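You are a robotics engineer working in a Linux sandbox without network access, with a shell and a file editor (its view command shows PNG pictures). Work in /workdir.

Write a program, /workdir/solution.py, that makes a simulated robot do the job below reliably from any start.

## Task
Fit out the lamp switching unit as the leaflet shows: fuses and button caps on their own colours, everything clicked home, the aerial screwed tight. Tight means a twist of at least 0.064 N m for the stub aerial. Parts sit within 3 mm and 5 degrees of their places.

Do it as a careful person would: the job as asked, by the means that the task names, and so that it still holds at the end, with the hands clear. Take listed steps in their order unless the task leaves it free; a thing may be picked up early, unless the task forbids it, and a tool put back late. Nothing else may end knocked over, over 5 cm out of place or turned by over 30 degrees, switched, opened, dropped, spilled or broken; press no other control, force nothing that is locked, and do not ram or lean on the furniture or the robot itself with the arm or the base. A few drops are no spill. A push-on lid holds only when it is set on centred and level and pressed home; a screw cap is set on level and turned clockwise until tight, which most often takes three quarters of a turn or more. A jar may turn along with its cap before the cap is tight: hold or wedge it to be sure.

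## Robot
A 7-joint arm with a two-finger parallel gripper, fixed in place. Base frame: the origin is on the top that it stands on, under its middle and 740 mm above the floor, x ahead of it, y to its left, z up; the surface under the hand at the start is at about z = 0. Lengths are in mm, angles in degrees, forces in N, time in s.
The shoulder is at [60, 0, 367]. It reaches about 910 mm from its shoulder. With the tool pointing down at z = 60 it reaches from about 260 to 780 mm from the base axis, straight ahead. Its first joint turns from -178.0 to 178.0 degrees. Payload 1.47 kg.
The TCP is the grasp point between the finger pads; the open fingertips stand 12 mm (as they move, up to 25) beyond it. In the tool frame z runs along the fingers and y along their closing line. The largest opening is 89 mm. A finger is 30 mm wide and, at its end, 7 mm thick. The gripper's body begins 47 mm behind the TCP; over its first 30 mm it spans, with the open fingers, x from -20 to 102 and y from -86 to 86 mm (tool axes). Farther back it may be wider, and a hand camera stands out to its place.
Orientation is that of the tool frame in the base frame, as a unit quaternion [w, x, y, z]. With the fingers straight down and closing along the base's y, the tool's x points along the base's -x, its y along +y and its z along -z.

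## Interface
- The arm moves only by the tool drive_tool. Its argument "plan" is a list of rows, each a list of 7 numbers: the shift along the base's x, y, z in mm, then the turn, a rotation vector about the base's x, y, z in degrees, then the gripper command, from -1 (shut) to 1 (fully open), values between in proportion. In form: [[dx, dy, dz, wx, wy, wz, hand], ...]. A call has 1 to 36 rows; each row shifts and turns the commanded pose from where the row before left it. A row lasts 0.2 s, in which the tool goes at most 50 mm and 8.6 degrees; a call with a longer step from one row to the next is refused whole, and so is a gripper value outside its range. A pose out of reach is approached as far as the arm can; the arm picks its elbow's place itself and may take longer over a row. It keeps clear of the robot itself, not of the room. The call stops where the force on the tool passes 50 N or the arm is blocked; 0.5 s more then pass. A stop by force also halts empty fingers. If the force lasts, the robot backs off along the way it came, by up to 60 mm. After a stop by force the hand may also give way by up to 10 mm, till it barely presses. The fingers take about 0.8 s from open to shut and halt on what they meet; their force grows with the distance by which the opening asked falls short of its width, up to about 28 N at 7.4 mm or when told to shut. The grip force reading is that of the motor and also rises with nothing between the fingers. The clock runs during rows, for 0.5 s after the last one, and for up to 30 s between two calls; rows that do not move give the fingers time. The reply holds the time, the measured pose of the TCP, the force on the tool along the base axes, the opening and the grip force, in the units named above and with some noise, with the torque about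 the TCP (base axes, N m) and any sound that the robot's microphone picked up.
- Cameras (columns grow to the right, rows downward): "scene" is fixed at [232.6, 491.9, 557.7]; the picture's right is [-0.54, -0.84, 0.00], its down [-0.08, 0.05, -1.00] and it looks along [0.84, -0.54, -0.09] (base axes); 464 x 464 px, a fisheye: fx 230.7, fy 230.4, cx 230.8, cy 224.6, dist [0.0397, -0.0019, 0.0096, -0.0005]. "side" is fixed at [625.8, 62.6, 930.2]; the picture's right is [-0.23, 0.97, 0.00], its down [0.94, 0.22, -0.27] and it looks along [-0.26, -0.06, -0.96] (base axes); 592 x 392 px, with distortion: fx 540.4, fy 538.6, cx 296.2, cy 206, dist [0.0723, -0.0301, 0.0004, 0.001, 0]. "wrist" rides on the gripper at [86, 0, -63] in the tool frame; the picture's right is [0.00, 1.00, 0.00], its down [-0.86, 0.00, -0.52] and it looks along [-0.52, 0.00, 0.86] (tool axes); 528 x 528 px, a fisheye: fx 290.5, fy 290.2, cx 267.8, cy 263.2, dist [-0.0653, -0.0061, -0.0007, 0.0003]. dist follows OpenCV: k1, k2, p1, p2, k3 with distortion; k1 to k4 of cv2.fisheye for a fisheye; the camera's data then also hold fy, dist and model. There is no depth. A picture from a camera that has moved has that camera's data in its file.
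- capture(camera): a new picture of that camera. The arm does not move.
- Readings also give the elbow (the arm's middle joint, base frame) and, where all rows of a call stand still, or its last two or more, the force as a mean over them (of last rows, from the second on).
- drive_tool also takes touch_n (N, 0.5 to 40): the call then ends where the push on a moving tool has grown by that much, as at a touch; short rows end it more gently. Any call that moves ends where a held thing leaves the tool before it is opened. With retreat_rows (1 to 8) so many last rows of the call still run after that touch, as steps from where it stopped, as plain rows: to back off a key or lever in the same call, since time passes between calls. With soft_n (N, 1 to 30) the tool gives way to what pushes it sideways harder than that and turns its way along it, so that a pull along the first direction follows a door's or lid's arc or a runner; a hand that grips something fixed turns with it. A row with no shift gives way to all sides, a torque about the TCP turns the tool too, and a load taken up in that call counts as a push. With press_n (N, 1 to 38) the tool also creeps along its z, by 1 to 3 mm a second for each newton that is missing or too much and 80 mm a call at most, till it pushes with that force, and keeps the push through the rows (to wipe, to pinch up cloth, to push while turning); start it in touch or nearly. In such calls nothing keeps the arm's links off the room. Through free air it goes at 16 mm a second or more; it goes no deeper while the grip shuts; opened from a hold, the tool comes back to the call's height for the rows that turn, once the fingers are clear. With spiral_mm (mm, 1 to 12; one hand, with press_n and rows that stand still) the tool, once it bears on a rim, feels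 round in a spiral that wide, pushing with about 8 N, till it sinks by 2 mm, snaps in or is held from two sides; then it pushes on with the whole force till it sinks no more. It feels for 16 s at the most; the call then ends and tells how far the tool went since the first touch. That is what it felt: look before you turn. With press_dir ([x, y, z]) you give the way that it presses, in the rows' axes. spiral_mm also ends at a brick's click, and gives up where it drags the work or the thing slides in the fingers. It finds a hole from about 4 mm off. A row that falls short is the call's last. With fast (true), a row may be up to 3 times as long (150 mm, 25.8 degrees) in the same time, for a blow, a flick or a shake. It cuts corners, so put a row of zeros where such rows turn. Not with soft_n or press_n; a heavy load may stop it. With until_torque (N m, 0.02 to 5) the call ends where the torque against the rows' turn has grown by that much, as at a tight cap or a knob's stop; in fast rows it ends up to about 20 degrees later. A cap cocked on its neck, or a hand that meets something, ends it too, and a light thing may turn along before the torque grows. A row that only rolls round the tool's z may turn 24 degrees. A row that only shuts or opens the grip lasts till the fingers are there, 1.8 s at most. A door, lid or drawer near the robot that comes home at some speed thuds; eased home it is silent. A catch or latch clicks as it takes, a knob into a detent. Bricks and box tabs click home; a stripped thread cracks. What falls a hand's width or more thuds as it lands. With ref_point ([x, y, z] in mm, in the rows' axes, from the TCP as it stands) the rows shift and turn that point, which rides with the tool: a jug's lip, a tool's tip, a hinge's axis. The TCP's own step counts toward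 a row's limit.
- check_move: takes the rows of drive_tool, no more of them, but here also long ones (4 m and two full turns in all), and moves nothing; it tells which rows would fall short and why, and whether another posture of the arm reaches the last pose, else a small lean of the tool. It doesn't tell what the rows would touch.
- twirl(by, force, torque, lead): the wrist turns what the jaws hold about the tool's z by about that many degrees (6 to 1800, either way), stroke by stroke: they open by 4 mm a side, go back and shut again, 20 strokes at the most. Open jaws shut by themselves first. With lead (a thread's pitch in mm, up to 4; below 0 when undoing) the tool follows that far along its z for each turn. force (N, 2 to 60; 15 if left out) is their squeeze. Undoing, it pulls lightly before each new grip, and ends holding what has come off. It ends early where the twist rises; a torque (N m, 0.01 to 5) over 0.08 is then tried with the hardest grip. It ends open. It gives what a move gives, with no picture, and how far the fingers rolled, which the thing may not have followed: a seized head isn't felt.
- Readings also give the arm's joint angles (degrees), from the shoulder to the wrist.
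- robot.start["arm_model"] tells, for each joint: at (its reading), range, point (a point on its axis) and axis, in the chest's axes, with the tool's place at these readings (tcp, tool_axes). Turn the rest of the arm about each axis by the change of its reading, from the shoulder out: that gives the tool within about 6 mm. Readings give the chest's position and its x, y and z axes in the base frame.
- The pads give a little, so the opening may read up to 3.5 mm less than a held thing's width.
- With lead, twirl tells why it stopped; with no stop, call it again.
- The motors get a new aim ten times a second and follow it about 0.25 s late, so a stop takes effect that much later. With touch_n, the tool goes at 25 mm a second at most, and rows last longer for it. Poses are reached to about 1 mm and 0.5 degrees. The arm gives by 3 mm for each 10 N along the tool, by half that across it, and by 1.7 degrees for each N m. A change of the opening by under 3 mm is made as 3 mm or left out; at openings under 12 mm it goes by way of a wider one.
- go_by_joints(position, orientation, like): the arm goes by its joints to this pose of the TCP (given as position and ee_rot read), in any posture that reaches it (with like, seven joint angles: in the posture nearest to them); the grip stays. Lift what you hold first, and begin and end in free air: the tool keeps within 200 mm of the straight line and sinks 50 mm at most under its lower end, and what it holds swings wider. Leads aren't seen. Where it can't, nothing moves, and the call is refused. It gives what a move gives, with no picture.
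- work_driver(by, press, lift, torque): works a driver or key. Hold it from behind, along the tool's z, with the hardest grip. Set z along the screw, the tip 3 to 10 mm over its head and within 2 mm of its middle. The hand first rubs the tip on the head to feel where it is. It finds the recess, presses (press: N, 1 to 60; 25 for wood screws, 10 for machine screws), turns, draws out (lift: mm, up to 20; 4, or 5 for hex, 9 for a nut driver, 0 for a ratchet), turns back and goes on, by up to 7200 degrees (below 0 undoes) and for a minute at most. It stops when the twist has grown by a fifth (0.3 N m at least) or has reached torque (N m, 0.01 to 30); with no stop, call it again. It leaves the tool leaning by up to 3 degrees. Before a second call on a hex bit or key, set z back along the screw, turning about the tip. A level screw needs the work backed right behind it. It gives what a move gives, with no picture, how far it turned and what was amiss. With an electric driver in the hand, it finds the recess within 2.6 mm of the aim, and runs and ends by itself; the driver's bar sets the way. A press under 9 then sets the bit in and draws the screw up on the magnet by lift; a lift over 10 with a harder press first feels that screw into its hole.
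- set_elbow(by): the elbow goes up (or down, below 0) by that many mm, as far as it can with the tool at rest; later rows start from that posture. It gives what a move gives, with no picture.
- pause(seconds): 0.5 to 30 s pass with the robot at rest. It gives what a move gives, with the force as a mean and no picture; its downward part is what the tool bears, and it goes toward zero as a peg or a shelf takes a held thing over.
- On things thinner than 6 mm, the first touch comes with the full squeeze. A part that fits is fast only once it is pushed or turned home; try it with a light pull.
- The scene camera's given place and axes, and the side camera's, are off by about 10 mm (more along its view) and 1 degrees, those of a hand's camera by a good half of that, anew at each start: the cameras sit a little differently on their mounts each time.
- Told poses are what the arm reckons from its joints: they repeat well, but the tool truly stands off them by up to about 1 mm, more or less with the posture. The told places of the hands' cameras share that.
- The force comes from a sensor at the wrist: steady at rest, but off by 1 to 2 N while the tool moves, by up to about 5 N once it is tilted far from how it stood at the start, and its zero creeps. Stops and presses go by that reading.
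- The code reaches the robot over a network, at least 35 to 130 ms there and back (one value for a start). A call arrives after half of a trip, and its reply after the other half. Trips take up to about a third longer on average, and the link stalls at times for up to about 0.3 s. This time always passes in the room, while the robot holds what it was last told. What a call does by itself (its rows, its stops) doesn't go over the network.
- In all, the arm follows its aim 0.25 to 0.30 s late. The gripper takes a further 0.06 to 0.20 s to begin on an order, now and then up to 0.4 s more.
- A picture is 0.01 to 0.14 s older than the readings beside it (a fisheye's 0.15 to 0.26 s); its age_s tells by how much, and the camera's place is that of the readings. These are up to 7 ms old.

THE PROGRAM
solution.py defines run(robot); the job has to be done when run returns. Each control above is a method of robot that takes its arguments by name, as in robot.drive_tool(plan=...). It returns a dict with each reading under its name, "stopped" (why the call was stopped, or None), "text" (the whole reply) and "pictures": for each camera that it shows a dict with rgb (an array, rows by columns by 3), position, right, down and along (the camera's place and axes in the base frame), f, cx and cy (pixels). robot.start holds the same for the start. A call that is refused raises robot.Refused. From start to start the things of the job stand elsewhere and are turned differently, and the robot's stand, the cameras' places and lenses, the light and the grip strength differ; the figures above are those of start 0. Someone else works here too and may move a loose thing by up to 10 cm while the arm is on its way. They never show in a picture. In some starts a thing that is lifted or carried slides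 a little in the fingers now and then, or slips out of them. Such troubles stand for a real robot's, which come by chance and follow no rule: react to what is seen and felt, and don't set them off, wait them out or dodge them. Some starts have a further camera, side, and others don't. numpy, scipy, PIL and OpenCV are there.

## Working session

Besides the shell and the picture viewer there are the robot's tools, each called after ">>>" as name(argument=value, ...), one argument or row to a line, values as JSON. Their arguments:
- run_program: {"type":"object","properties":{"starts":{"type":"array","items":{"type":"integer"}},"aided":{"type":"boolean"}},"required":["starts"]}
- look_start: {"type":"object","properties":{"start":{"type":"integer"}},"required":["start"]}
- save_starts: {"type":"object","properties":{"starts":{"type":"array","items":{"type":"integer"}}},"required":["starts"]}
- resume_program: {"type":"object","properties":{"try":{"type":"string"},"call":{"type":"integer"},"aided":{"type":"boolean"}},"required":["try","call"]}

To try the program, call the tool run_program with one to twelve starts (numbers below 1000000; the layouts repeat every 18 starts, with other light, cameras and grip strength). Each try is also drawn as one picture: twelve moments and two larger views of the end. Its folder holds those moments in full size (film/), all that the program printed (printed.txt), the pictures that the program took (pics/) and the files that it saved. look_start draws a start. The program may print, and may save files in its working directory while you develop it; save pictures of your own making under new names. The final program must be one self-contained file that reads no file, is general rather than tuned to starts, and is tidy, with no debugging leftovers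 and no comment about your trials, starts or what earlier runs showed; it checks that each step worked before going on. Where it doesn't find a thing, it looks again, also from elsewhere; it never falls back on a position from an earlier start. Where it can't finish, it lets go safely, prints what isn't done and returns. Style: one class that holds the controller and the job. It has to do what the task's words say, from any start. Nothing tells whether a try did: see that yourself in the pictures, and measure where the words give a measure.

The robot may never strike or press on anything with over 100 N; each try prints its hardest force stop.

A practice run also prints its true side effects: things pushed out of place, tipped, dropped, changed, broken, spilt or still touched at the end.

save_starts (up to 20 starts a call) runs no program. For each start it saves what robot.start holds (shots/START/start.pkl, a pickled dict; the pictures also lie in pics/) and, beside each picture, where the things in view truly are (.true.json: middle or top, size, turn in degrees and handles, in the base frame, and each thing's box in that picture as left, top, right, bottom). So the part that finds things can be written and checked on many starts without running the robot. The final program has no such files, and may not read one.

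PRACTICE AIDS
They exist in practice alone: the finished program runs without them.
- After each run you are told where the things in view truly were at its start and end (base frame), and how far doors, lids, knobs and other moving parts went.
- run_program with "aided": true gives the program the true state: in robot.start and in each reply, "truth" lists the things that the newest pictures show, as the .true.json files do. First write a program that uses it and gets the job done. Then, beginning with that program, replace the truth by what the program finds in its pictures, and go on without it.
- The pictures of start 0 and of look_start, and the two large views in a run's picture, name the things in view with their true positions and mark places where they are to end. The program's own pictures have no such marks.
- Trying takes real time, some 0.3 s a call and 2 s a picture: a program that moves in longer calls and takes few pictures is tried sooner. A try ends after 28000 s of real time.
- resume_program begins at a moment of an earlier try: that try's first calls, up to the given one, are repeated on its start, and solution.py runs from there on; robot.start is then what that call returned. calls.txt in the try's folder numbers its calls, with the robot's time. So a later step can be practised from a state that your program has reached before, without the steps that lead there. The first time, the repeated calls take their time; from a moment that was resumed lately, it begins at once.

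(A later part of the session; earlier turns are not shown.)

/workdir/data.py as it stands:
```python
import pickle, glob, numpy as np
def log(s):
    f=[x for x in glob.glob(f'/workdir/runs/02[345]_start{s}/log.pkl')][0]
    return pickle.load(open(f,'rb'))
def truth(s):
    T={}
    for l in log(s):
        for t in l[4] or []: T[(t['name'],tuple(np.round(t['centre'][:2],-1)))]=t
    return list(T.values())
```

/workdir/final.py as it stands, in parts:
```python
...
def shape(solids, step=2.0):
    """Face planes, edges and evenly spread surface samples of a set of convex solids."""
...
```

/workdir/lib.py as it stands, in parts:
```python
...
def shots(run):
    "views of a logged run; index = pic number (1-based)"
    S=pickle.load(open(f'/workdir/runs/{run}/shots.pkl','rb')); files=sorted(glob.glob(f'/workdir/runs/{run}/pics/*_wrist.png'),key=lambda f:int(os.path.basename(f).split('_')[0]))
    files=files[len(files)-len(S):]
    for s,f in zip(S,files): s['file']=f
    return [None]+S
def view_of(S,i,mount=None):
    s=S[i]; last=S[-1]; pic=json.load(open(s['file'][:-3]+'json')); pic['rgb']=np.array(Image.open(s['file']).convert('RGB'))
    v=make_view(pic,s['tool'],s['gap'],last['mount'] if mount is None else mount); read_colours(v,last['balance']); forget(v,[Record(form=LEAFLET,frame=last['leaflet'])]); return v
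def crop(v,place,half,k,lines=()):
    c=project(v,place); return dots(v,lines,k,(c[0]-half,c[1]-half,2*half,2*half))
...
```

View /workdir/runs/032_start17/film.png

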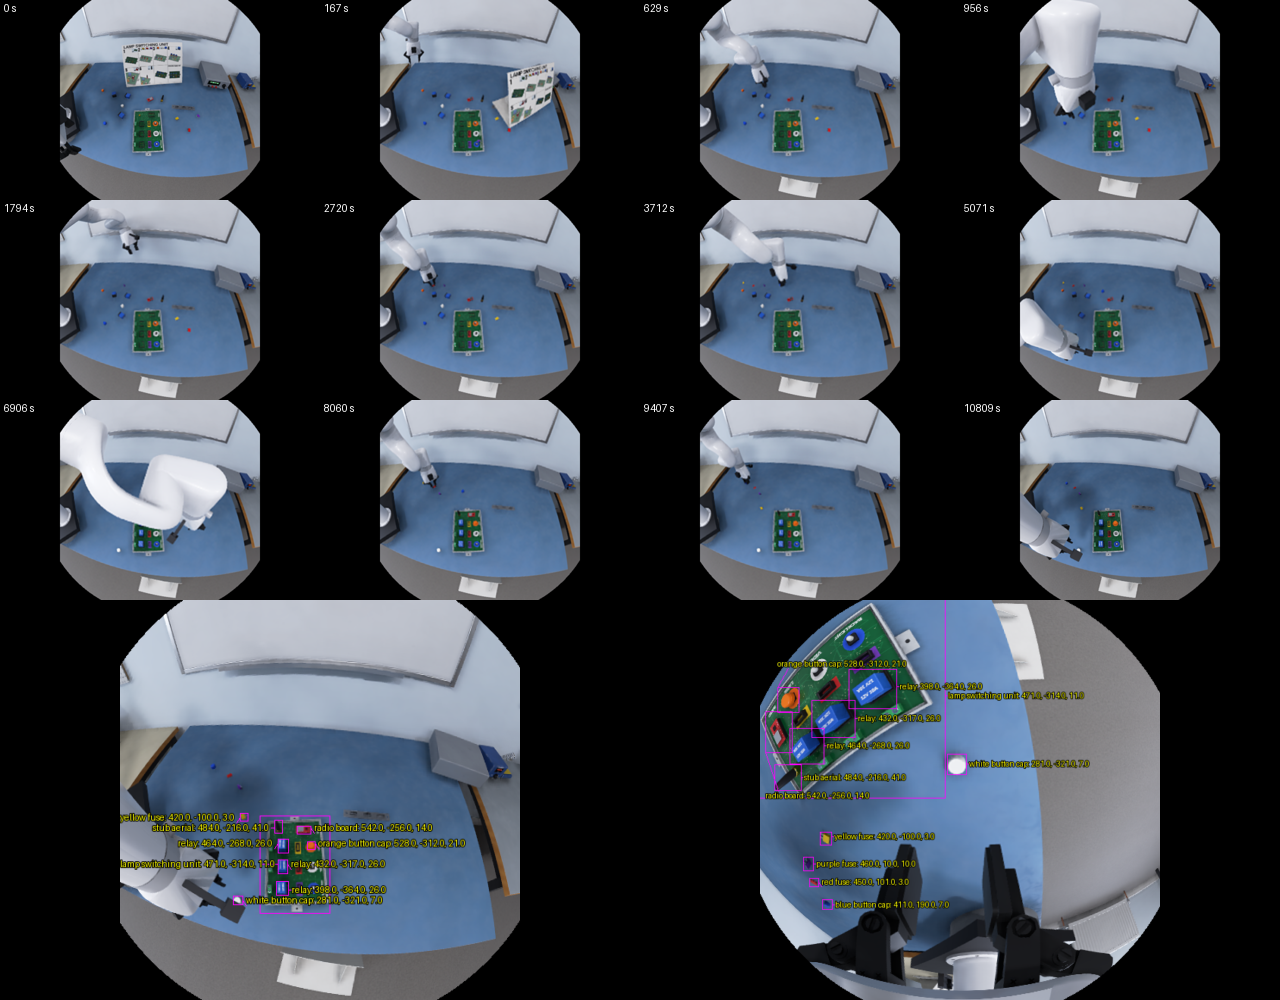

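```bash
cd /workdir; grep -v REFUSED runs/032_start17/printed.txt | cut -c1-330 | head -48
```

```text
#11 t15/28 survey 6 unit [ 469.7 -316.1   55. ] leaflet [697.3 477.4 -44. ]
#22 t35/70 study (('purple', 'red', 'yellow'), ('blue', 'white', 'orange')) mount [6.57, -4.3, 8.26, -0.11, 0.09, 0.37] unit [ 471.1 -313.9   -0.2    0.     0.    55.5] leaflet [689.2 472.9 -44.9]
      racrac[ 731.3 -335.     6.5] up[0. 0. 1.] m0.51 s0.46 | blurel[ 393.5 -150.2   10.5] up[-0.  1.  0.] m0.34 s0.73 | blurel[495.8 -43.1  10.5] up[0. 1. 0.] m0.46 s0.79 | redrad[ 601.8 -156.7    6. ] up[0. 0. 1.] m0.33 s0.94 | braaer[ 670.9 -198.6    6. ] up[ 0.   1.  -0.1] m0.49 s0.96 | blurel[420.3  30.1  10.5] up[-0.  1. -
      pic10 stock: purfus[ 759.1 -437.6    2.6] up[ 0.  1. -0.] m0.41 s0.74
#25 t44/78 FOUND purfus[ 759.1 -437.6    2.6] up[ 0.  1. -0.] m0.41 s0.74  [('purple fuse', [760.0, -439.0, 3.0], 88.0, 90)]
#29 t51/85 pick pic11 purfus[ 759.2 -438.2    2.5] up[-0.  1. -0.] m0.41 s0.75 CARRY tot4.5 [ 751. -438.   28.] h-2 t48 gap31 q [-37.  67.   1.  64.  75.  24. -98.]
      gap 18.9 hold-planned [0.  0.3 0. ] [-0.1  0.   0.3]
   #45 go_by_joints heard: thud | stopped: the held thing left the tool; the commanded pose is now the measured one
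purple fuse: it slipped out of the fingers
      pic12 unit True sup0.82 agree0.60 [ 1.2  1.1 -0.2] 0.04
#50 t84/120 follow unit [ 470.9 -312.4   55.5]
      pic13 unit True sup0.84 agree0.61 [-0.8 -1.6  1.5] -0.04
      pic13 stock: blurel[497.  -41.6  10.5] up[0. 1. 0.] m0.43 s0.81 | redrad[ 603.2 -154.8    6. ] up[ 0. -0.  1.] m0.28 s0.84 | blurel[421.5  31.8  10.5] up[-0.  1. -0.] m0.50 s0.83 | whicap[429.5 -89.4   6.5] up[0. 0. 1.] m0.66 s0.93 | yelfus[ 646.7 -365.8    2.5] up[0. 1. 0.] m0.60 s0.65 | braaer[ 672.6 -197.8    6. ] up[-0
#53 t88/126 search hint pic13 [ 386. -332.  196.] h-41 t20
      pic14 stock: purfus[ 483.8 -406.3   25.5] up[-1. -0. -0.] m0.19 s0.52
      pic15 stock: 
      pic16 stock: blurel[496.8 -42.   10.5] up[0. 1. 0.] m0.41 s0.96 | blurel[ 395.4 -149.1   10.5] up[0. 1. 0.] m0.35 s0.99 | whicap[798.7 244.6   6.5] up[ 0. -0.  1.] m0.71 s0.28 | oracap[357.4 134.2   6.5] up[0. 0. 1.] m0.52 s1.00 | whicap[430.  -90.1   6.5] up[ 0. -0.  1.] m0.57 s0.62 | whicap[ 593.1 -160.3    6.5] up[ 0. -
#61 t100/142 search sweep pic16 [506. 168. 196.] h18 t20
      pic17 stock: braaer[ 677.2 -197.5    6. ] up[ 0.   1.  -0.1] m0.32 s0.95 | yelfus[ 651.5 -360.3    2.5] up[-0.  1.  0.] m0.49 s0.38 | whicap[619.8 262.7   6.5] up[-0.  0.  1.] m0.55 s0.24 | redfus[ 659.9 -449.5    2.5] up[ 0.  1. -0.] m0.30 s0.88 | whicap[ 666.8 -198.3   10. ] up[0. 1. 0.] m0.25 s0.27
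#64 t104/148 search sweep pic17 [828. -59. 202.] h-5 t21
   #65 go_by_joints stopped: the held thing left the tool; the commanded pose is now the measured one
purple fuse: the arm was stopped on its way
      pic18 unit True sup0.84 agree0.60 [-0.1  0.5 -1.4] 0.04
#68 t110/156 follow unit [ 471.2 -313.7   55.5]
      pic19 stock: blucap[504.3 -32.8  10. ] up[0. 1. 0.] m0.41 s0.00
#73 t117/163 search sweep pic19 [328. 446. 196.] h54 t20
      pic20 unit True sup0.86 agree0.53 [ 0.  1. -0.] -0.02
      pic20 stock: blurel[495.3 -42.2  10.5] up[0. 1. 0.] m0.43 s0.83 | blurel[ 392.9 -149.5   10.5] up[0. 1. 0.] m0.34 s0.79 | redrad[ 601.5 -156.3    6. ] up[0. 0. 1.] m0.35 s0.87 | braaer[ 670.7 -199.2    6. ] up[ 0.   1.  -0.1] m0.54 s0.84 | whicap[ 399.9 -356.8   22.5] up[-0. -0.  1.] m0.56 s0.60 | whicap[428.  -89.5   6.5]
#78 t125/170 search sweep pic20 [ 470. -313.  196.] h77 t20
      pic21 stock: purfus[ 481.2 -405.9   17.8] up[ 0. -0. -1.] m0.25 s0.23
      pic22 stock: redfus[ 652.  -460.7    2.5] up[ 0.  1. -0.] m0.48 s0.67 | yelfus[ 650.7 -359.     2.5] up[ 0.  1. -0.] m0.23 s1.00
#82 t130/178 search sweep pic22 [ 563. -477.  154.] h93 t-20
      pic23 stock: blurel[419.8  31.   10.5] up[0. 1. 0.] m0.46 s0.93 | blurel[493.8 -42.1  10.5] up[ 0.  1. -0.] m0.33 s0.98 | oracap[357.5 135.5   6.5] up[0. 0. 1.] m0.66 s1.00 | blucap[ 277.2 -131.5    6.5] up[-0. -0.  1.] m0.69 s1.00
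#85 t134/183 search sweep pic23 [240. -40. 189.] h113 t35
      pic24 stock: redrad[ 603.2 -155.7    6. ] up[-0.  0.  1.] m0.27 s0.75 | braaer[ 672.7 -198.8    6. ] up[ 0.   1.  -0.1] m0.40 s0.88 | yelfus[ 648.  -357.1    2.5] up[ 0.  1. -0.] m0.43 s0.76 | redfus[ 649.8 -456.     2.6] up[-0.  1. -0.] m0.23 s0.90
#88 t139/188 search sweep pic24 [752. -65. 153.] h129 t-20
      pic25 stock: blurel[ 391.7 -150.    10.5] up[ 0.  1. -0.] m0.30 s0.99 | blucap[ 277.3 -132.     6.5] up[-0. -0.  1.] m0.73 s0.91 | whicap[430.3 -88.9   6.5] up[-0. -0.  1.] m0.60 s0.00
#93 t145/196 search sweep pic25 [  97. -222.  196.] h44 t20
      pic26 stock: blurel[496.6 -42.1  10.5] up[ 0.  1. -0.] m0.44 s0.91 | blurel[ 394.5 -148.7   10.5] up[0. 1. 0.] m0.40 s0.95 | oracap[358.1 134.4   6.5] up[-0.  0.  1.] m0.55 s1.00 | blucap[429.7  39.    6.5] up[0. 0. 1.] m0.40 s0.21 | whicap[429.5 -89.8   6.5] up[ 0. -0.  1.] m0.57 s0.66 | blucap[ 279.4 -130.7    6.5] up[ 0
#98 t153/204 search sweep pic26 [592. 107. 196.] h121 t20
      pic27 stock: braaer[ 672.  -200.6    6. ] up[ 0.   1.  -0.1] m0.60 s0.65 | yelfus[ 645.4 -366.3    2.5] up[-0.  1.  0.] m0.58 s0.92
#101 t157/208 search sweep pic27 [ 748. -269.  152.] h115 t-20
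      pic28 stock: blurel[419.9  33.4  10.5] up[0. 1. 0.] m0.37 s0.00
#106 t164/215 search sweep pic28 [245. 379. 196.] h167 t20
      pic29 unit True sup0.90 agree0.60 [ 0.1 -1.5  0. ] -0.07
      pic29 stock: blurel[ 394.6 -150.4   10.5] up[0. 1. 0.] m0.32 s0.77 | blurel[497.  -43.9  10.5] up[0. 1. 0.] m0.38 s0.83 | blurel[421.7  30.4  10.5] up[-0.  1. -0.] m0.39 s0.83 | blucap[ 279.5 -132.6    6.5] up[-0.  0.  1.] m0.72 s1.00 | whicap[430.  -90.7   6.5] up[ 0. -0.  1.] m0.65 s0.90 | yelfus[ 644.6 -366.     2.5] up
#111 t174/224 search sweep pic29 [ 473. -310.  196.] h-173 t20
      pic30 unit True sup0.71 agree0.58 [ 0.6 -0.6 -0.6] -0.11
```

```bash
cd /workdir; cat > lg.sh <<'E'
#!/bin/sh
# lg.sh run from to [width]
grep -v -e REFUSED -e 'unit True' runs/$1/printed.txt | sed -e 's/; the commanded pose is now the measured one//' -e 's/  */ /g' -e 's/\[ /[/g' | cut -c1-${4:-200} | sed -n "$2,$3p"
E
chmod +x lg.sh; ./lg.sh 032_start4 1 75 190
```

```text
#11 t16/31 survey 6 unit [279.8 -314.1 -136.7] leaflet [538.8 -22.6 -46. ]
#22 t37/64 study (('purple', 'red', 'yellow'), ('blue', 'white', 'orange')) mount [-4.8, -3.63, 0.8, -0.12, 0.17, -0.16] unit [275. -315.1 0.1 -0.1 0. -135.9] leaflet [541.1 -25.1 -46. ]
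 racrac[474.1 -141.7 6.5] up[0. -0. 1.] m0.39 s0.09 | blurel[388.4 -175.6 10.5] up[-0. 1. 0.] m0.44 s0.66 | braaer[425.6 -372.8 6. ] up[0. 1. -0.1] m0.50 s0.83 | blurel[330.5 132. 10.5] up[0
 pic10 stock: redrad[557.7 -593.1 6. ] up[0. -0. 1.] m0.42 s0.89 | purfus[545.3 -501. 2.5] up[-0. 1. 0.] m0.52 s0.73 | whicap[625.2 -447.9 6.5] up[-0. -0. 1.] m0.35 s0.12
#26 t47/74 FOUND purfus[545.3 -501. 2.5] up[-0. 1. 0.] m0.52 s0.73 [('purple fuse', [547.0, -501.0, 3.0], -142.0, 90)]
#30 t53/83 pick pic11 purfus[545.9 -500. 2.5] up[-0. 1. -0.] m0.52 s0.66 direct tot7.2 [532. -482. 25.] h-52 t62 gap31 q [-0. 76. -50. 119. 0. -54. 57.]
 gap 18.9 hold-planned [-0. 0. 0.] [-0.2 0. -0.3]
 inhand sup0.81 shift [0.5 -1. ] True mid [328.7 -254. 35.9] moved [0. -0. -0.8] [('purple fuse', [329.0, -254.0, 35.0], 44.0, 0)]
#51 t87/120 insert purple fuse [313. -236. 50.] h134 t-28 lean [0. 0.5] short 0 q [-98. 27. 43. 151. -151. 22. -46.]
 #66 drive_tool heard: snap
 push 1.0:-0.2 2.3:-0.3 3.4:1.8 3.8:2.6 4.4:3.9 4.9:4.9 5.5:7.7 6.6:8.6 6.8:8.8 7.3:10.6 8.2:13.5 10.2:9.1 12.0:6.9 12.3:8.3 12.5:11.4 12.5:14.6 side [0. -0.7] F [-0.7 -2.8]
 in: tool-mouth [0.1 -0.7 -9.2] unit z -0.4 fast True
#76 t118/160 gauge pic14 purple fuse rise 0.9 fast True ['0.90*0.82', '0.90*0.82', '0.92*0.82', '0.34*0.71', '0.24*0.53', '0.24*0.53'] [('purple fuse', [328.0, -252.0, 17.0], 44.0, 3)]
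 pic15 stock: blurel[387.7 -175.6 10.5] up[-0. 1. 0.] m0.60 s0.83 | whicap[460.1 -101.6 6.5] up[0. -0. 1.] m0.63 s0.19 | redfus[459.2 -160.3 2.5] up[-0. 1. 0.] m0.49 s0.72 | whicap[514.1 -14
#85 t131/176 FOUND redfus[458.2 -159.9 -1.6] up[-0.2 1. -0. ] m0.49 s0.58 propped [('red fuse', [460.0, -159.0, 3.0], 5.0, 90)]
red fuse: it lies too near something else
#90 t140/186 follow unit [275.2 -315. -135.8]
 pic19 stock: redfus[459.8 -159.3 2.5] up[-0. 1. -0.] m0.54 s0.70 | blurel[390.7 -171.3 14. ] up[-1. -0. -0.] m0.19 s0.19
#95 t147/195 FOUND redfus[460. -158.8 3.2] up[-0. 1. -0.] m0.54 s0.70 propped [('red fuse', [460.0, -159.0, 3.0], 5.0, 90)]
#98 t151/200 pick pic21 redfus[460. -158.5 3.1] up[-0. 1. -0.1] m0.54 s0.67 CARRY tot3.7 [462. -171. 29.] h95 t2 gap31 q [-24. 21. 1. 136. -0. 23. -118.]
red fuse: the fingers did not close on it
#112 t174/219 follow unit [275.7 -315.3 -135.8]
 pic23 stock: blurel[389. -174.5 10.5] up[-0. 1. 0.] m0.49 s0.59 | whicap[397.7 -57.4 6.5] up[-0. 0. 1.] m0.65 s0.22 | redfus[469.6 -157.6 2.5] up[-0. 1. -0.] m0.38 s0.80 | oracap[418.5 -43.
#117 t186/229 FOUND redfus[469.3 -157.4 2.9] up[-0. 1. -0.] m0.38 s0.82 propped [('red fuse', [469.0, -158.0, 3.0], 5.0, 90)]
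#120 t190/234 pick pic25 redfus[469.2 -157.4 3. ] up[0. 1. -0.] m0.38 s0.72 CARRY tot4.3 [468. -150. 29.] h-85 t-1 gap31 q [-20. 21. 0. 136. -0. 23. 65.]
red fuse: the fingers did not close on it
#134 t212/253 follow unit [275.2 -315.4 -136. ]
 pic27 stock: redrad[559. -592.6 6. ] up[-0. -0. 1.] m0.48 s0.99
 pic28 stock: blurel[388.2 -175.2 10.5] up[-0. 1. -0.] m0.48 s0.69 | blurel[314. -61.6 14. ] up[-1. 0. 0.] m0.52 s0.57 | oracap[198.9 -136.9 6.5] up[-0. -0. 1.] m0.50 s0.99
#143 t225/268 search sweep pic28 [-130. -247. 186.] h-118 t-0
 #149 go_by_joints stopped: the force on the tool passed its limit at 50 N (the readings are from after the stop)
red fuse: the arm was stopped on its way
#152 t240/282 follow unit [275.7 -314.9 -135.8]
 pic30 stock: whicap[781.3 -127. 10. ] up[0. 1. 0.] m0.61 s0.00
#160 t253/298 search sweep pic30 [416. 234. 189.] h-4 t35
#160 t253/313 search sweep pic30 [416. 234. 189.] h-4 t35
 pic31 stock: blurel[329.6 129.4 10.5] up[-0. 1. -0.] m0.48 s0.89 | blurel[344.9 -37.5 10.5] up[-0. 1. -0.] m0.47 s0.92 | blurel[387. -171.4 10.5] up[-0. 1. 0.] m0.53 s0.97 | whicap[217.8 -1
#166 t263/958 search sweep pic31 [201. 132. 152.] h49 t-20
 #168 POSTURE [50.2 -38.8 -0.6 152.3 15.5 55.8 -2.4] [56.1 -60.5 -1.4 138.7 32.7 59.8 -1.9] [143.8 -53.4 -23.6 111.9 135.8 -69.1 -113.3]
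 #175 POSTURE [134.3 -79.4 -3. 106.1 60. -14.8 -60.3] [133.5 -91.8 -2.2 98.1 60.1 -14.5 -64.9] [33.3 -30.5 -46.9 104. 146.1 73.7 -37.2]
#187 t308/1016 search sweep pic31 [-180. 268. 527.] h91 t6
#187 t308/1056 search sweep pic31 [-180. 268. 527.] h91 t6
#187 t308/1066 search sweep pic31 [-180. 268. 527.] h91 t6
 #188 POSTURE [94.6 -44.4 8.1 134.5 50.1 76.7 6.4] [92.8 -78.7 8.1 111.8 28. 119.1 6.4] [173.7 -60.6 13.9 114.3 -10.2 106.8 68.6]
 #191 POSTURE [166.4 -83. 12. 100.6 9.7 111.4 65.6] [167. -103.5 13.9 86.8 25. 115.2 68.6] [38.1 20.7 -76.9 81.6 -51.2 138.6 150.4]
 pic32 stock: redfus[463.8 -156.9 2.5] up[0. 1. -0.] m0.40 s0.92 | whicap[632.8 -443.4 6.5] up[0. 0. 1.] m0.62 s0.52 | whicap[442.5 -63.7 6.5] up[-0. 0. 1.] m0.39 s0.37
#198 t372/1092 search sweep pic32 [620. -51. 391.] h28 t35
 pic33 stock: whicap[545. -359.4 6.5] up[-0. 0. 1.] m0.65 s0.48 | whicap[574.7 -389.7 6.5] up[0. 0. 1.] m0.63 s0.21 | whicap[607.8 -421.2 6.5] up[-0. -0. 1.] m0.60 s0.19 | whicap[635.1 -449.
#200 t375/1096 search sweep pic33 [647. -219. 196.] h-19 t20
 pic34 stock: redrad[559. -593.2 6. ] up[-0. -0. 1.] m0.44 s1.00
 pic35 stock: 
#212 t396/1119 search sweep pic35 [-158. 37. 196.] h136 t20
 pic36 stock: blurel[388.8 -174.6 10.5] up[-0. 1. -0.] m0.44 s0.93 | braaer[425.5 -375.2 6. ] up[0. 1. -0.1] m0.48 s0.70 | blurel[346. -37.6 10.5] up[0. 1. -0.] m0.40 s0.85 | whicap[290.4 -3
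#217 t404/1129 search sweep pic36 [331. -248. 186.] h-37 t-0
 pic37 stock: blurel[389.1 -174.9 10.5] up[-0. 1. 0.] m0.47 s0.87 | blurel[346.2 -37.9 10.5] up[-0. 1. 0.] m0.48 s0.80 | braaer[425.4 -374.4 6. ] up[-0. 1. -0.1] m0.51 s0.96 | whicap[209.5 -
#219 t409/1137 search sweep pic37 [277. -313. 197.] h62 t20
 pic38 stock: redrad[559.8 -594.4 6. ] up[0. -0. 1.] m0.29 s0.85
 pic39 stock: oracap[198.9 -136.6 6.5] up[0. 0. 1.] m0.56 s0.86
#227 t422/1155 search sweep pic39 [-72. -220. 196.] h2 t20
 pic40 stock: blurel[389.3 -173.7 10.5] up[-0. 1. -0.] m0.33 s0.91 | whicap[607.8 -422.6 6.5] up[-0. -0. 1.] m0.61 s0.26 | redfus[463.4 -157. 2.5] up[0. 1. -0.] m0.40 s0.99 | whicap[445. -66
#232 t431/1165 search sweep pic40 [677. -313. 196.] h56 t20
 pic41 stock: blurel[330.4 130.9 10.5] up[-0. 1. -0.] m0.52 s0.69 | oracap[199.2 -135.4 6.5] up[0. 0. 1.] m0.50 s1.00 | whicap[218.6 -12. 6.5] up[-0. 0. 1.] m0.59 s0.00
#237 t440/1176 search sweep pic41 [260. 84. 189.] h138 t35
 pic42 stock: braaer[427.2 -373.1 6. ] up[0. 1. -0.1] m0.54 s0.82 | yelfus[335.9 -434.7 2.5] up[-0. 1. -0.] m0.54 s0.73 | oracap[199.1 -133. 6.5] up[-0. -0. 1.] m0.57 s0.76 | whicap[547. -36
#241 t447/1187 search sweep pic42 [226. -511. 196.] h44 t20
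 pic43 stock: 
#245 t454/1196 search sweep pic43 [-196. -104. 186.] h-58 t0
 pic44 stock: blurel[346.6 -35.1 10.5] up[-0. 1. -0.] m0.39 s0.99 | whicap[880.3 -183.4 6.5] up[-0. 0. 1.] m0.70 s0.13 | blucap[309.5 -63.4 6.5] up[0. -0. 1.] m0.58 s0.93 | whicap[218.5 -8.5
#252 t464/1210 search sweep pic44 [646. -136. 360.] h83 t50
 pic45 stock: blurel[330.6 130.9 10.5] up[-0. 1. -0.] m0.50 s0.74 | blurel[386.7 -169.5 10.5] up[0. 1. 0.] m0.57 s0.67 | whicap[540.8 -348.7 6.5] up[-0. 0. 1.] m0.28 s0.21
#260 t479/1229 search sweep pic45 [413. 241. 153.] h161 t-20
red fuse: it is not to be found
#268 t492/1248 follow unit [277.3 -313.4 -135.9]
 pic47 stock: redrad[559. -593.5 6. ] up[0. -0. 1.] m0.51 s1.00
 pic48 stock: blurel[388.1 -175.2 10.5] up[-0. 1. 0.] m0.53 s0.84 | redfus[462.7 -158.9 2.5] up[-0. 1. 0.] m0.46 s0.80 | whicap[451.4 -76.4 6.5] up[-0. 0. 1.] m0.49 s0.14
```

```bash
cd /workdir; cat > t21.py <<'E'
from lib import *
# t21.py run half k pic:x,y,z ...
S=shots(sys.argv[1]); half=int(sys.argv[2]); k=int(sys.argv[3]); ims=[]
for a in sys.argv[4:]:
    n,_,p=a.partition(':'); v=view_of(S,int(n))
    im=crop(v,np.array([float(x) for x in p.split(',')]),half,k) if p else cv2.resize(v.rgb.clip(0,255).astype(np.uint8),(2*half*k,)*2,interpolation=cv2.INTER_AREA)
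    o=np.zeros((2*half*k,2*half*k,3),np.uint8); o[:im.shape[0],:im.shape[1]]=im; cv2.putText(o,n,(4,18),0,.6,(255,255,0),2); ims.append(o)
w=max(1,1300//(2*half*k))
while len(ims)%w and len(ims)>w: ims.append(ims[0]*0)
Image.fromarray(np.vstack([np.hstack(ims[i:i+w]) for i in range(0,len(ims),w)])).save('tmp/v.png')
E
python t21.py 032_start4 70 3 19:470,-150,3 21:470,-150,3 23:470,-150,3 25:470,-150,3 27 48:470,-150,3; sed -n '98,112p' runs/032_start4/calls.txt | head -3; ls runs/032_start4 | head -30 | tr '\n' ' '
```

```text
98 151.1 s capture
99 152.6 s drive_tool
100 155.9 s drive_tool
calls.txt film film.png hops.pkl pics printed.txt shots.pkl solution.py state_1005.pkl state_1014.pkl state_1036.pkl state_1072.pkl state_1088.pkl state_1105.pkl state_1114.pkl state_112.pkl state_1136.pkl state_1172.pkl state_1189.pkl state_1204.pkl state_1234.pkl state_1259.pkl state_1269.pkl state_1287.pkl state_1321.pkl state_1338.pkl state_134.pkl state_1347.pkl state_1368.pkl state_1398.pkl 
```

View /workdir/tmp/v.png

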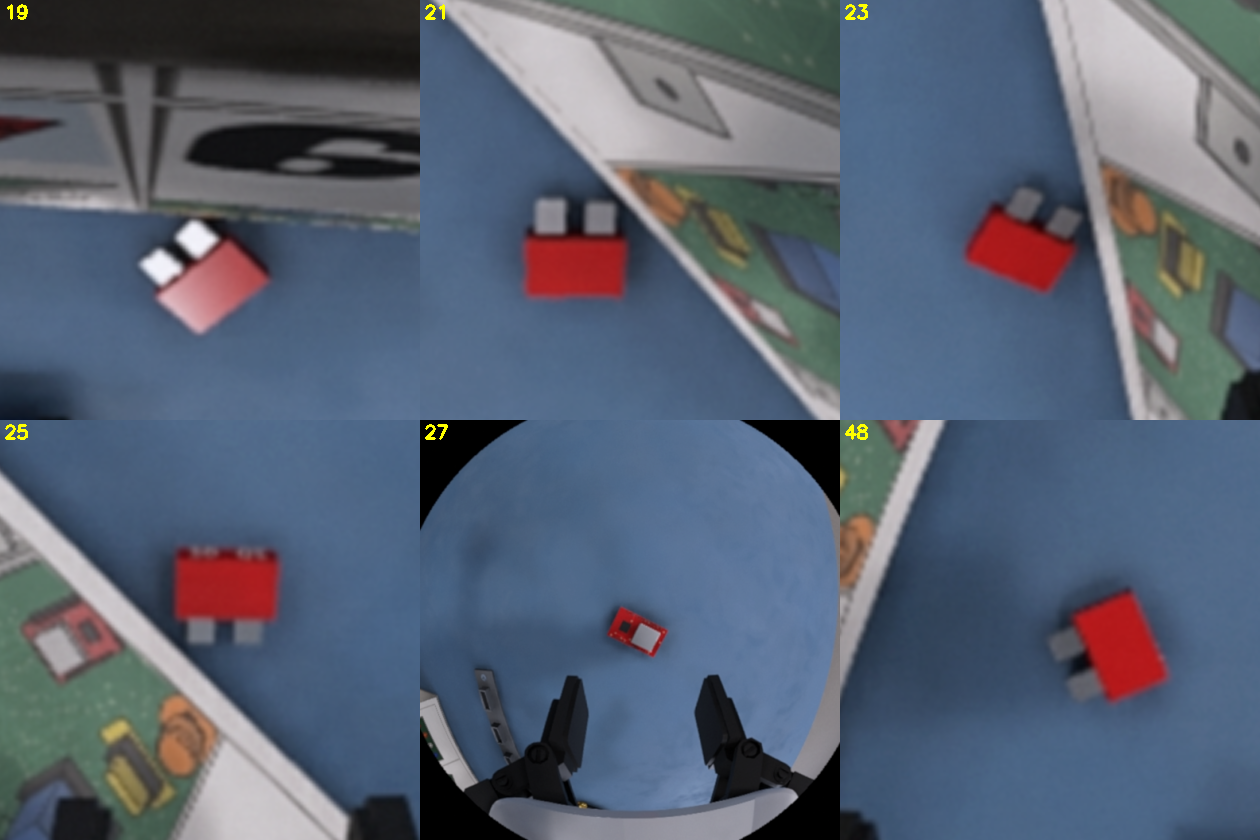

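View /workdir/runs/032_start4/film.png

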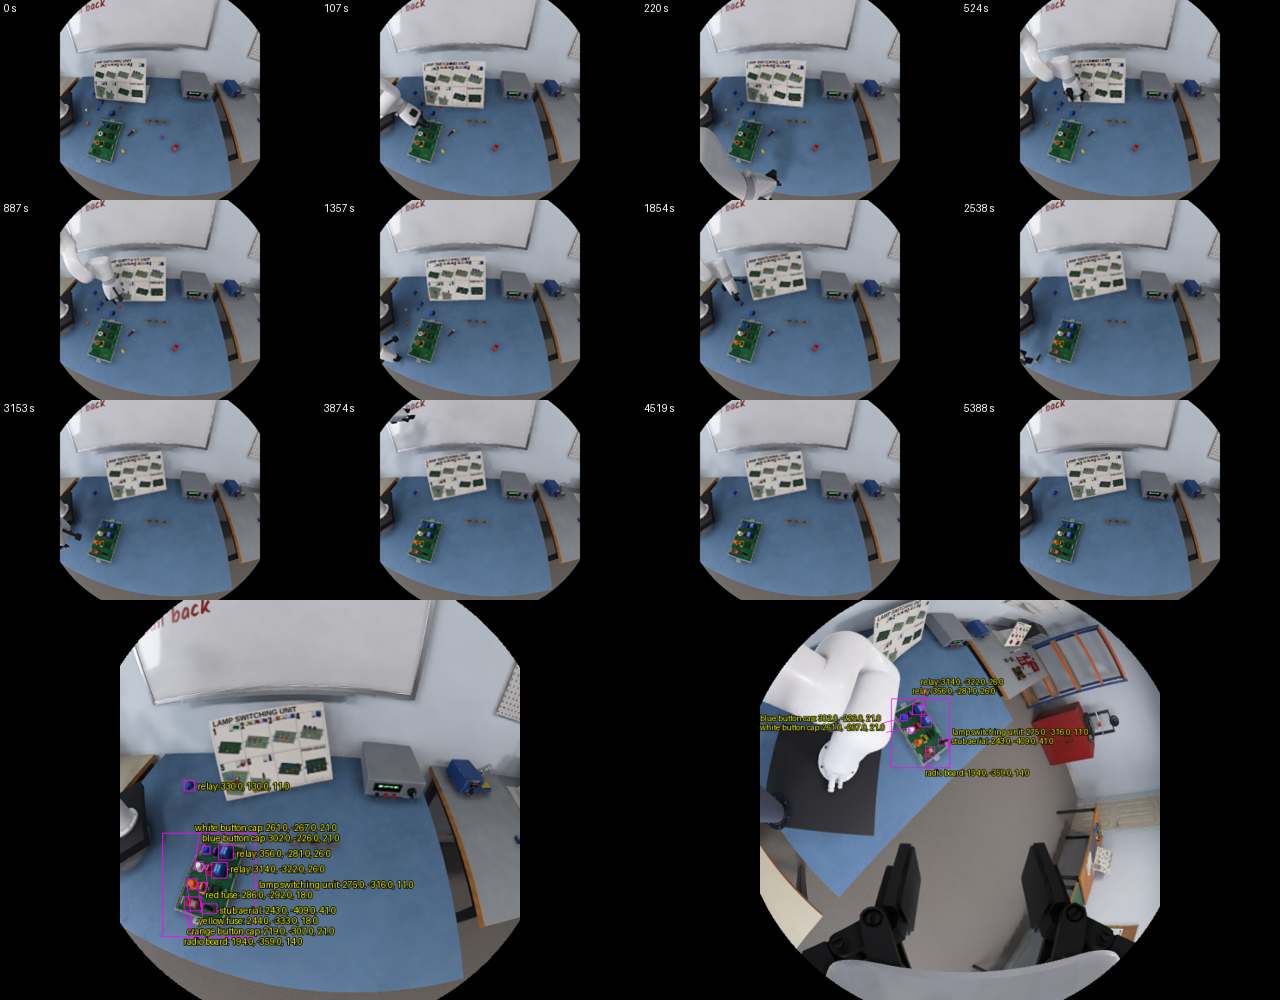

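```bash
cd /workdir; sed -i 's/grep -v -e REFUSED/grep -v -e REFUSED -e "heard: snap$"/' lg.sh; ./lg.sh 032_start16 1 400 175 | grep -v -e 'stock:' -e 'follow unit' -e FOUND -e hold-planned | sed -n '3,100p' | cut -c1-150
```

```text
 racrac[696.4 -440.8 6.5] up[0. 0. 1.] m0.52 s0.52 | blurel[410. -115.9 10.5] up[0. 1. -0.] m0.40 s0.67 | blurel[379.2 -349.6 10.5] up[0. 1. -0.] m0.3
#29 t48/75 pick pic11 purfus[490.8 -541.1 2.5] up[0. 1. 0.] m0.50 s0.78 CARRY tot1.3 [487. -542. 26.] h15 t0 gap31 q [-52. 62. 1. 60. -1. 57. -67.]
#49 t85/113 put down purfus[280. -330. 2.6] up[-0. 1. 0.] m1.00 s0.00
#61 t100/129 pick pic14 purfus[280.7 -331.8 2.5] up[-0. 1. 0.] m0.48 s0.67 direct tot4.4 [270. -351. 25.] h61 t62 gap31 q [-102. 58. 24. 89. 16. 87. -
 inhand sup0.57 shift [0.6 -0.6] True mid [441.3 -220.9 35.3] moved [-0. -0. -0.5] [('purple fuse', [442.0, -221.0, 34.0], 135.0, 0)]
#76 t126/156 insert purple fuse [424. -237. 50.] h-135 t-28 lean [0. 0.5] short 0 q [-44. 29. 3. 131. 58. 31. 41.]
 push 1.2:0.1 2.1:0.4 3.6:2.7 4.5:3.7 4.5:3.8 5.4:6.8 5.5:7.7 6.5:8.3 6.9:9.6 7.0:9.6 7.4:12.0 7.9:13.8 11.0:7.0 11.8:7.8 12.0:9.7 12.2:12.4 12.3:14.6
 in: tool-mouth [0.3 -0.4 -9.3] unit z 0.1 fast True
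#107 t163/201 gauge pic17 purple fuse rise 0.2 fast True ['0.96*0.89', '0.96*0.89', '0.96*0.89', '0.27*0.67', '0.23*0.60', '0.19*0.54'] [('purple fuse
#115 t173/212 pick pic19 redfus[634.5 -445.9 2.5] up[0. 1. -0.] m0.51 s0.69 CARRY tot1.3 [634. -445. 28.] h-80 t12 gap31 q [-35. 62. -0. 63. -11. 46. 
#135 t211/247 put down redfus[280. -330. 2.5] up[-0. 1. -0.] m1.00 s0.00
#142 t222/261 pick pic22 redfus[280.9 -330. 2.5] up[0. 1. -0.] m0.51 s0.68 direct tot4.2 [270. -348. 26.] h60 t59 gap31 q [-102. 55. 26. 93. 15. 83. -
 inhand sup0.74 shift [0.5 -1.1] True mid [481.6 -260.4 36. ] moved [-0. -0. -0.9] [('red fuse', [482.0, -260.0, 35.0], 135.0, 0)]
#159 t251/294 insert red fuse [465. -277. 49.] h-135 t-31 lean [0. 0.5] short 0 q [-44. 36. 1. 119. 55. 38. 43.]
 push 1.4:-0.2 2.9:-0.4 3.4:0.9 4.4:2.6 5.0:3.9 5.3:4.6 5.8:6.7 6.4:6.7 6.8:7.7 7.4:9.8 7.6:10.6 8.0:12.4 11.6:7.0 12.2:7.3 12.2:8.3 12.4:9.6 12.6:12.
 in: tool-mouth [0.6 -0.2 -9.7] unit z 0.3 fast True
#192 t298/989 gauge pic25 red fuse rise 0.1 fast True ['0.76*0.71', '0.76*0.71', '0.35*0.67', '0.47*0.67', '0.20*0.43', '0.20*0.41'] [('red fuse', [48
#200 t311/1003 pick pic27 yelfus[490.2 -476.5 2.5] up[-0. 1. -0.] m0.62 s0.72 direct tot3.6 [472. -487. 26.] h31 t59 gap31 q [-72. 65. 2. 69. 58. 76. 
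 #214 go_by_joints stopped: the held thing left the tool
yellow fuse: it slipped out of the fingers
#225 t357/1051 search hint pic31 [506. -324. 196.] h-33 t20
#232 t371/1067 pick pic34 yelfus[558.5 -241.7 18.5] up[-0.1 1. -0.1] m0.54 s0.48 CARRY tot1.6 [562. -243. 43.] h-28 t0 gap31 q [-25. 36. -1. 107. 1. 3
yellow fuse: the fingers did not close on it
#256 t413/1111 pick pic38 yelfus[554.5 -240.3 10.6] up[-0. 1. -0.] m0.48 s0.73 CARRY tot8.7 [540. -234. 39.] h-25 t48 gap31 q [-27. 42. -0. 145. -2. -
yellow fuse: the place to put it down is taken
#285 t472/1193 put down yelfus[180. -370. 2.6] up[-0. 1. -0.] m1.00 s0.00
#293 t487/1213 pick pic43 yelfus[179.4 -371. 2.5] up[-0. 1. -0.] m0.55 s0.63 direct tot4.2 [161. -382. 26.] h30 t59 gap31 q [-126. 48. 26. 108. 23. 72
 #306 go_by_joints stopped: the held thing left the tool
 #306 POSTURE [-124.4 46.2 27.9 114.6 26. 66.3 -147.2] [-84.6 27.8 13.9 105.4 36.2 64.3 -46.7] [-116.9 38. 27.8 117.9 31.3 58.4 -127.8]
yellow fuse: it slipped out of the fingers
#319 t530/1273 search hint pic47 [229. -465. 185.] h-64 t0
#330 t548/1295 pick pic49 yelfus[153.6 -403. 2.5] up[0. 1. -0.] m0.45 s0.77 direct tot6.1 [160. -382. 25.] h-107 t62 gap31 q [13. 39. -50. 155. -114. 
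 #346 go_by_joints heard: thud | stopped: the held thing left the tool
yellow fuse: it slipped out of the fingers
#357 t596/1353 search hint pic53 [374. -371. 196.] h-45 t20
#362 t605/1364 pick pic55 yelfus[353.1 -380.1 2.5] up[-0. 1. -0.] m0.56 s0.59 CARRY tot1.9 [355. -392. 26.] h-81 t0 gap31 q [-53. 28. -0. 124. -0. 28.
#381 t644/1404 put down yelfus[280. -330. 2.6] up[0. 1. 0.] m1.00 s0.00
#388 t656/1417 pick pic58 yelfus[281. -330.5 2.5] up[-0. 1. 0.] m0.60 s0.69 direct tot4.2 [262. -341. 26.] h30 t59 gap31 q [-113. 41. 24. 121. 38. 62.
yellow fuse: the fingers did not close on it
#408 t696/1456 pick pic62 yelfus[301.9 -416.7 2.5] up[-0. 1. 0.] m0.60 s0.60 direct tot3.7 [283. -427. 26.] h28 t59 gap31 q [-89. 48. 0. 99. 51. 78. -
 inhand sup0.69 shift [0.5 0.3] True mid [522.1 -303.6 35.4] moved [0. 0. 0.3] [('yellow fuse', [523.0, -303.0, 35.0], 135.0, 1)]
#425 t729/1489 insert yellow fuse [506. -320. 49.] h-135 t-31 lean [0. 0.5] short 0 q [-45. 43. 0. 106. 49. 43. 50.]
 push 0.9:-0.1 3.3:-0.2 4.2:0.6 5.2:2.7 5.7:3.8 5.6:4.1 5.9:6.7 6.7:7.5 6.7:7.5 7.9:7.9 8.3:9.4 8.6:11.2 8.7:11.1 9.0:12.9 13.0:6.8 13.3:8.1 13.5:10.5
 in: tool-mouth [0.3 -0.2 -9.8] unit z 0.5 fast True
#460 t778/1568 gauge pic65 yellow fuse rise -0.0 fast True ['0.80*0.71', '0.80*0.70', '0.30*0.61', '0.36*0.41', '0.36*0.41', '0.35*0.40'] [('yellow fu
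#467 t790/1583 pick pic67 blucap[322.8 -2.4 6.5] up[-0. 0. 1.] m0.67 s0.93 direct tot2.1 [323. -2. 29.] h-2 t0 gap32 q [-1. -1. 0. 170. -0. 11. -0.]
 inhand sup0.46 shift [0. 0.2] True mid [414.2 -248.2 35. ] moved [-0.2 0.1 0. ] [('blue button cap', [415.0, -248.0, 35.0], 22.0, 1)]
#483 t818/1614 insert blue cap [415. -246. 49.] h-25 t0 lean [0. 0.] short 0 q [-34. 26. -1. 136. 1. 18. -11.]
 push 1.1:0.2 2.3:0.1 4.2:0.4 5.7:0.1 7.2:0.0 7.9:1.5 7.9:3.0 8.0:5.8 8.1:8.0 9.1:8.1 9.1:10.8 9.1:12.4 9.2:14.5 side [-0.8 0.5] F [-4.2 -0.8]
 in: tool-mouth [-0.8 0.1 -6.1] unit z -0.1 fast True
#511 t857/1676 gauge pic70 blue cap rise 0.4 fast True ['0.88*0.85', '0.91*0.85', '0.91*0.85', '0.88*0.85'] [('blue button cap', [416.0, -246.0, 21.0]
#517 t870/1692 pick pic72 whicap[361.7 -417.3 6.5] up[-0. 0. 1.] m0.71 s0.81 direct tot0.5 [362. -417. 29.] h-49 t-0 gap32 q [-53. 31. -1. 118. 1. 31.
 inhand sup0.62 shift [0.5 0.5] True mid [456. -287.5 34.4] moved [-0.4 0.3 0. ] [('white button cap', [456.0, -288.0, 35.0], 158.0, 0)]
#533 t896/1721 insert white cap [457. -288. 50.] h-30 t-0 lean [-0. -0.] short 0 q [-35. 33. -1. 123. 1. 24. -7.]
 push 1.6:0.1 3.0:-0.1 4.0:0.0 5.2:1.0 7.2:-0.6 8.1:0.1 8.5:2.1 8.6:5.1 8.6:7.4 8.9:9.6 9.9:9.7 9.9:11.0 9.9:13.7 side [-1. 0.8] F [-4.9 0.1]
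 in: tool-mouth [-0.8 0.5 -6.7] unit z 0.1 fast True
#559 t935/1784 gauge pic75 white cap rise -0.0 fast True ['0.87*0.85', '0.87*0.85', '0.87*0.85', '0.07*0.73'] [('white button cap', [457.0, -287.0, 21
#565 t948/1798 pick pic77 oracap[259.7 -40.7 6.5] up[0. 0. 1.] m0.64 s0.96 direct tot2.9 [266. -42. 29.] h-8 t-15 gap32 q [-11. -1. 1. 166. -2. 31. -2
 inhand sup0.68 shift [0.4 -0.1] True mid [497.8 -328.1 35.1] moved [0.1 -0.1 0. ] [('orange button cap', [498.0, -328.0, 35.0], 92.0, 0)]
#580 t975/1824 insert orange cap [502. -332. 49.] h-35 t-15 lean [-0.3 -0. ] short 0 q [-36. 49. -1. 89. 0. 57. -2.]
 push 1.1:0.1 2.3:0.0 4.5:0.2 5.3:0.1 6.3:-0.3 6.9:2.8 6.9:3.3 7.0:5.2 7.0:7.6 7.1:9.7 8.1:10.0 8.0:11.6 8.1:13.3 side [-0.1 0.9] F [-4.4 -0.1]
 in: tool-mouth [0.3 0.5 -5.3] unit z 0.0 fast True
#608 t1015/1876 gauge pic80 orange cap rise -0.2 fast True ['0.74*0.81', '0.76*0.81', '0.74*0.80', '0.24*0.64'] [('orange button cap', [498.0, -328.0,
#623 t1040/1901 pick pic82 blurel[440.6 44.2 10.5] up[-0. 1. 0.] m0.48 s0.82 CARRY tot2.2 [439. 46. 32.] h-46 t24 gap40 q [12. 13. -2. 149. -78. 20. 1
#648 t1117/2081 put down blurel[280. -330. 10.5] up[0. 1. -0.] m1.00 s0.00
#656 t1131/2097 pick pic85 blurel[279.9 -330.9 10.5] up[-0. 1. -0.] m0.43 s0.82 direct tot3.5 [258. -331. 29.] h0 t53 gap40 q [-102. 49. -2. 129. -104
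 inhand sup0.64 shift [0.9 0.3] True mid [469.2 -192.5 41.5] moved [-0. -0. 0.2] [('relay', [470.0, -192.0, 41.0], 135.0, 1)]
#677 t1169/2136 insert blue relay [457. -205. 55.] h-135 t-37 lean [0. 0.6] short 0 q [-39. 30. -1. 129. 70. 40. 33.]
 push 1.3:0.4 2.1:0.2 3.9:2.1 3.9:2.3 4.4:4.5 4.7:5.8 4.9:7.0 5.4:9.0 6.1:11.1 6.2:10.1 6.3:12.2 7.3:14.8 10.0:10.3 10.4:11.7 10.4:12.6 10.5:13.7 side
 in: tool-mouth [0.6 -0.3 -7.4] unit z 0.1 fast True
#708 t1212/2209 gauge pic88 blue relay rise -0.5 fast True ['0.85*0.46', '0.78*0.46', '0.34*0.36', '0.26*0.31', '0.25*0.27'] [('relay', [470.0, -192.0
#716 t1226/2222 pick pic90 blurel[378.5 -350.8 10.5] up[0. 1. -0.] m0.45 s0.84 direct tot3.5 [367. -370. 29.] h58 t53 gap40 q [-72. 52. 0. 88. 38. 83.
 inhand sup0.54 shift [0.3 -0. ] True mid [510.2 -232.2 40.7] moved [0. -0. -0.] [('relay', [511.0, -232.0, 40.0], 134.0, 0)]
#733 t1259/2255 insert blue relay [497. -245. 57.] h-135 t-37 lean [0. 0.6] short 0 q [-41. 36. 0. 118. 64. 42. 40.]
 push 0.7:0.2 1.8:0.5 2.6:2.3 3.6:4.1 3.7:5.4 4.1:6.7 4.1:7.7 4.4:9.0 4.9:10.1 5.2:11.5 5.8:12.6 5.9:13.3 6.5:14.4 9.4:10.2 9.5:12.1 9.6:14.8 side [-0
 in: tool-mouth [0.5 -0.2 -7.2] unit z 0.1 fast True
#764 t1303/2332 gauge pic93 blue relay rise -0.7 fast True ['0.64*0.59', '0.69*0.54', '0.32*0.45', '0.22*0.40', '0.24*0.34'] [('relay', [511.0, -232.0
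#771 t1315/2345 pick pic95 blurel[409.9 -116.4 10.5] up[0. 1. -0.] m0.55 s0.79 CARRY tot1.8 [408. -121. 31.] h74 t12 gap40 q [-25. 13. 2. 147. 30. 24.
#789 t1352/2381 put down blurel[290. -330. 10.5] up[-0. 1. -0.] m1.00 s0.00
#796 t1366/2393 pick pic98 blurel[290.1 -330.3 10.5] up[0. 1. 0.] m0.43 s0.83 direct tot3.9 [279. -350. 29.] h60 t53 gap40 q [-80. 46. 1. 98. 32. 82. 
 inhand sup0.62 shift [0.3 -0.1] True mid [551.2 -273.6 41.6] moved [0. -0. -0.1] [('relay', [552.0, -273.0, 41.0], 135.0, 1)]
#813 t1398/2424 insert blue relay [539. -286. 56.] h-135 t-37 lean [0. 0.6] short 0 q [-41. 44. -0. 105. 58. 45. 47.]
 push 0.9:0.1 2.4:0.0 3.3:1.0 4.0:2.6 4.6:3.9 4.8:4.8 5.3:6.6 5.6:8.7 5.7:9.2 6.3:8.6 6.9:11.1 7.0:11.9 7.4:13.3 7.6:13.5 7.9:14.9 11.0:10.8 11.1:12.9
 in: tool-mouth [0.8 -0.8 -7.9] unit z 0.5 fast True
#843 t1440/2500 gauge pic101 blue relay rise -1.0 fast True ['0.68*0.49', '0.55*0.44', '0.23*0.35', '0.22*0.34', '0.38*0.26'] [('relay', [552.0, -274.
#851 t1454/2516 pick pic103 redrad[519.7 -611.8 6. ] up[0. 0. 1.] m0.52 s0.99 direct tot6.6 [508. -612. 29.] h-1 t30 gap52 q [-61. 65. 1. 60. 37. 44. 
 inhand sup0.65 shift [0.5 0.3] True mid [549.7 -351.8 28.7] moved [-0.2 0.2 -0. ] [('radio board', [550.0, -352.0, 29.0], -45.0, 0)]
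#868 t1483/2548 insert red radio [541. -344. 44.] h-45 t30 lean [0.5 -0. ] short 0 q [-32. 46. 8. 114. 54. -17. -40.]
 push 2.3:0.3 3.1:0.0 3.8:1.1 4.1:4.3 4.1:6.4 4.1:8.4 4.1:8.4 4.1:9.0 4.1:10.9 side [0.2 -0.1] F [-3.5 -0.4]
 push 1.4:-0.3 2.4:0.0 3.4:1.7 3.5:4.6 3.5:4.3 3.5:6.2 3.5:8.3 3.5:10.0 side [0.6 -0.6] F [-3.7 -1.1]
 push 1.2:0.2 2.1:0.3 3.3:3.0 3.4:4.5 3.4:6.6 3.4:8.4 3.4:10.2 side [-0.7 -0.4] F [-4.6 -0.5]
 push 0.9:0.2 2.2:0.0 2.3:3.9 2.2:6.4 2.2:7.5 2.3:8.2 2.3:10.3 side [0.7 0. ] F [-3.1 0.5]
 push 1.3:-0.1 3.5:-0.1 3.9:1.6 4.0:2.9 4.3:4.2 4.4:6.8 4.4:8.6 4.4:10.3 side [0.5 -0.6] F [-4.7 -1.2]
 push 1.1:0.1 2.5:-0.4 2.7:2.2 2.7:4.5 2.7:6.3 2.7:8.5 2.7:10.0 side [0.8 -0.1] F [-3.7 -0.7]
 push 2.3:0.2 3.2:0.8 3.2:3.0 3.3:5.0 3.4:6.6 3.4:8.5 3.6:9.5 side [0.4 -0.1] F [-2.7 -1.1]
red radio: it does not go into its socket
 inhand sup0.65 shift [0.5 -0.3] True mid [549.3 -352.3 29.2] moved [0.2 -0.2 0. ] [('radio board', [550.0, -353.0, 30.0], -45.0, 2)]
#1000 t1668/2818 insert red radio [541. -344. 44.] h-45 t30 lean [0.5 -0. ] short 0 q [-31. 46. 6. 115. 53. -17. -39.]
```

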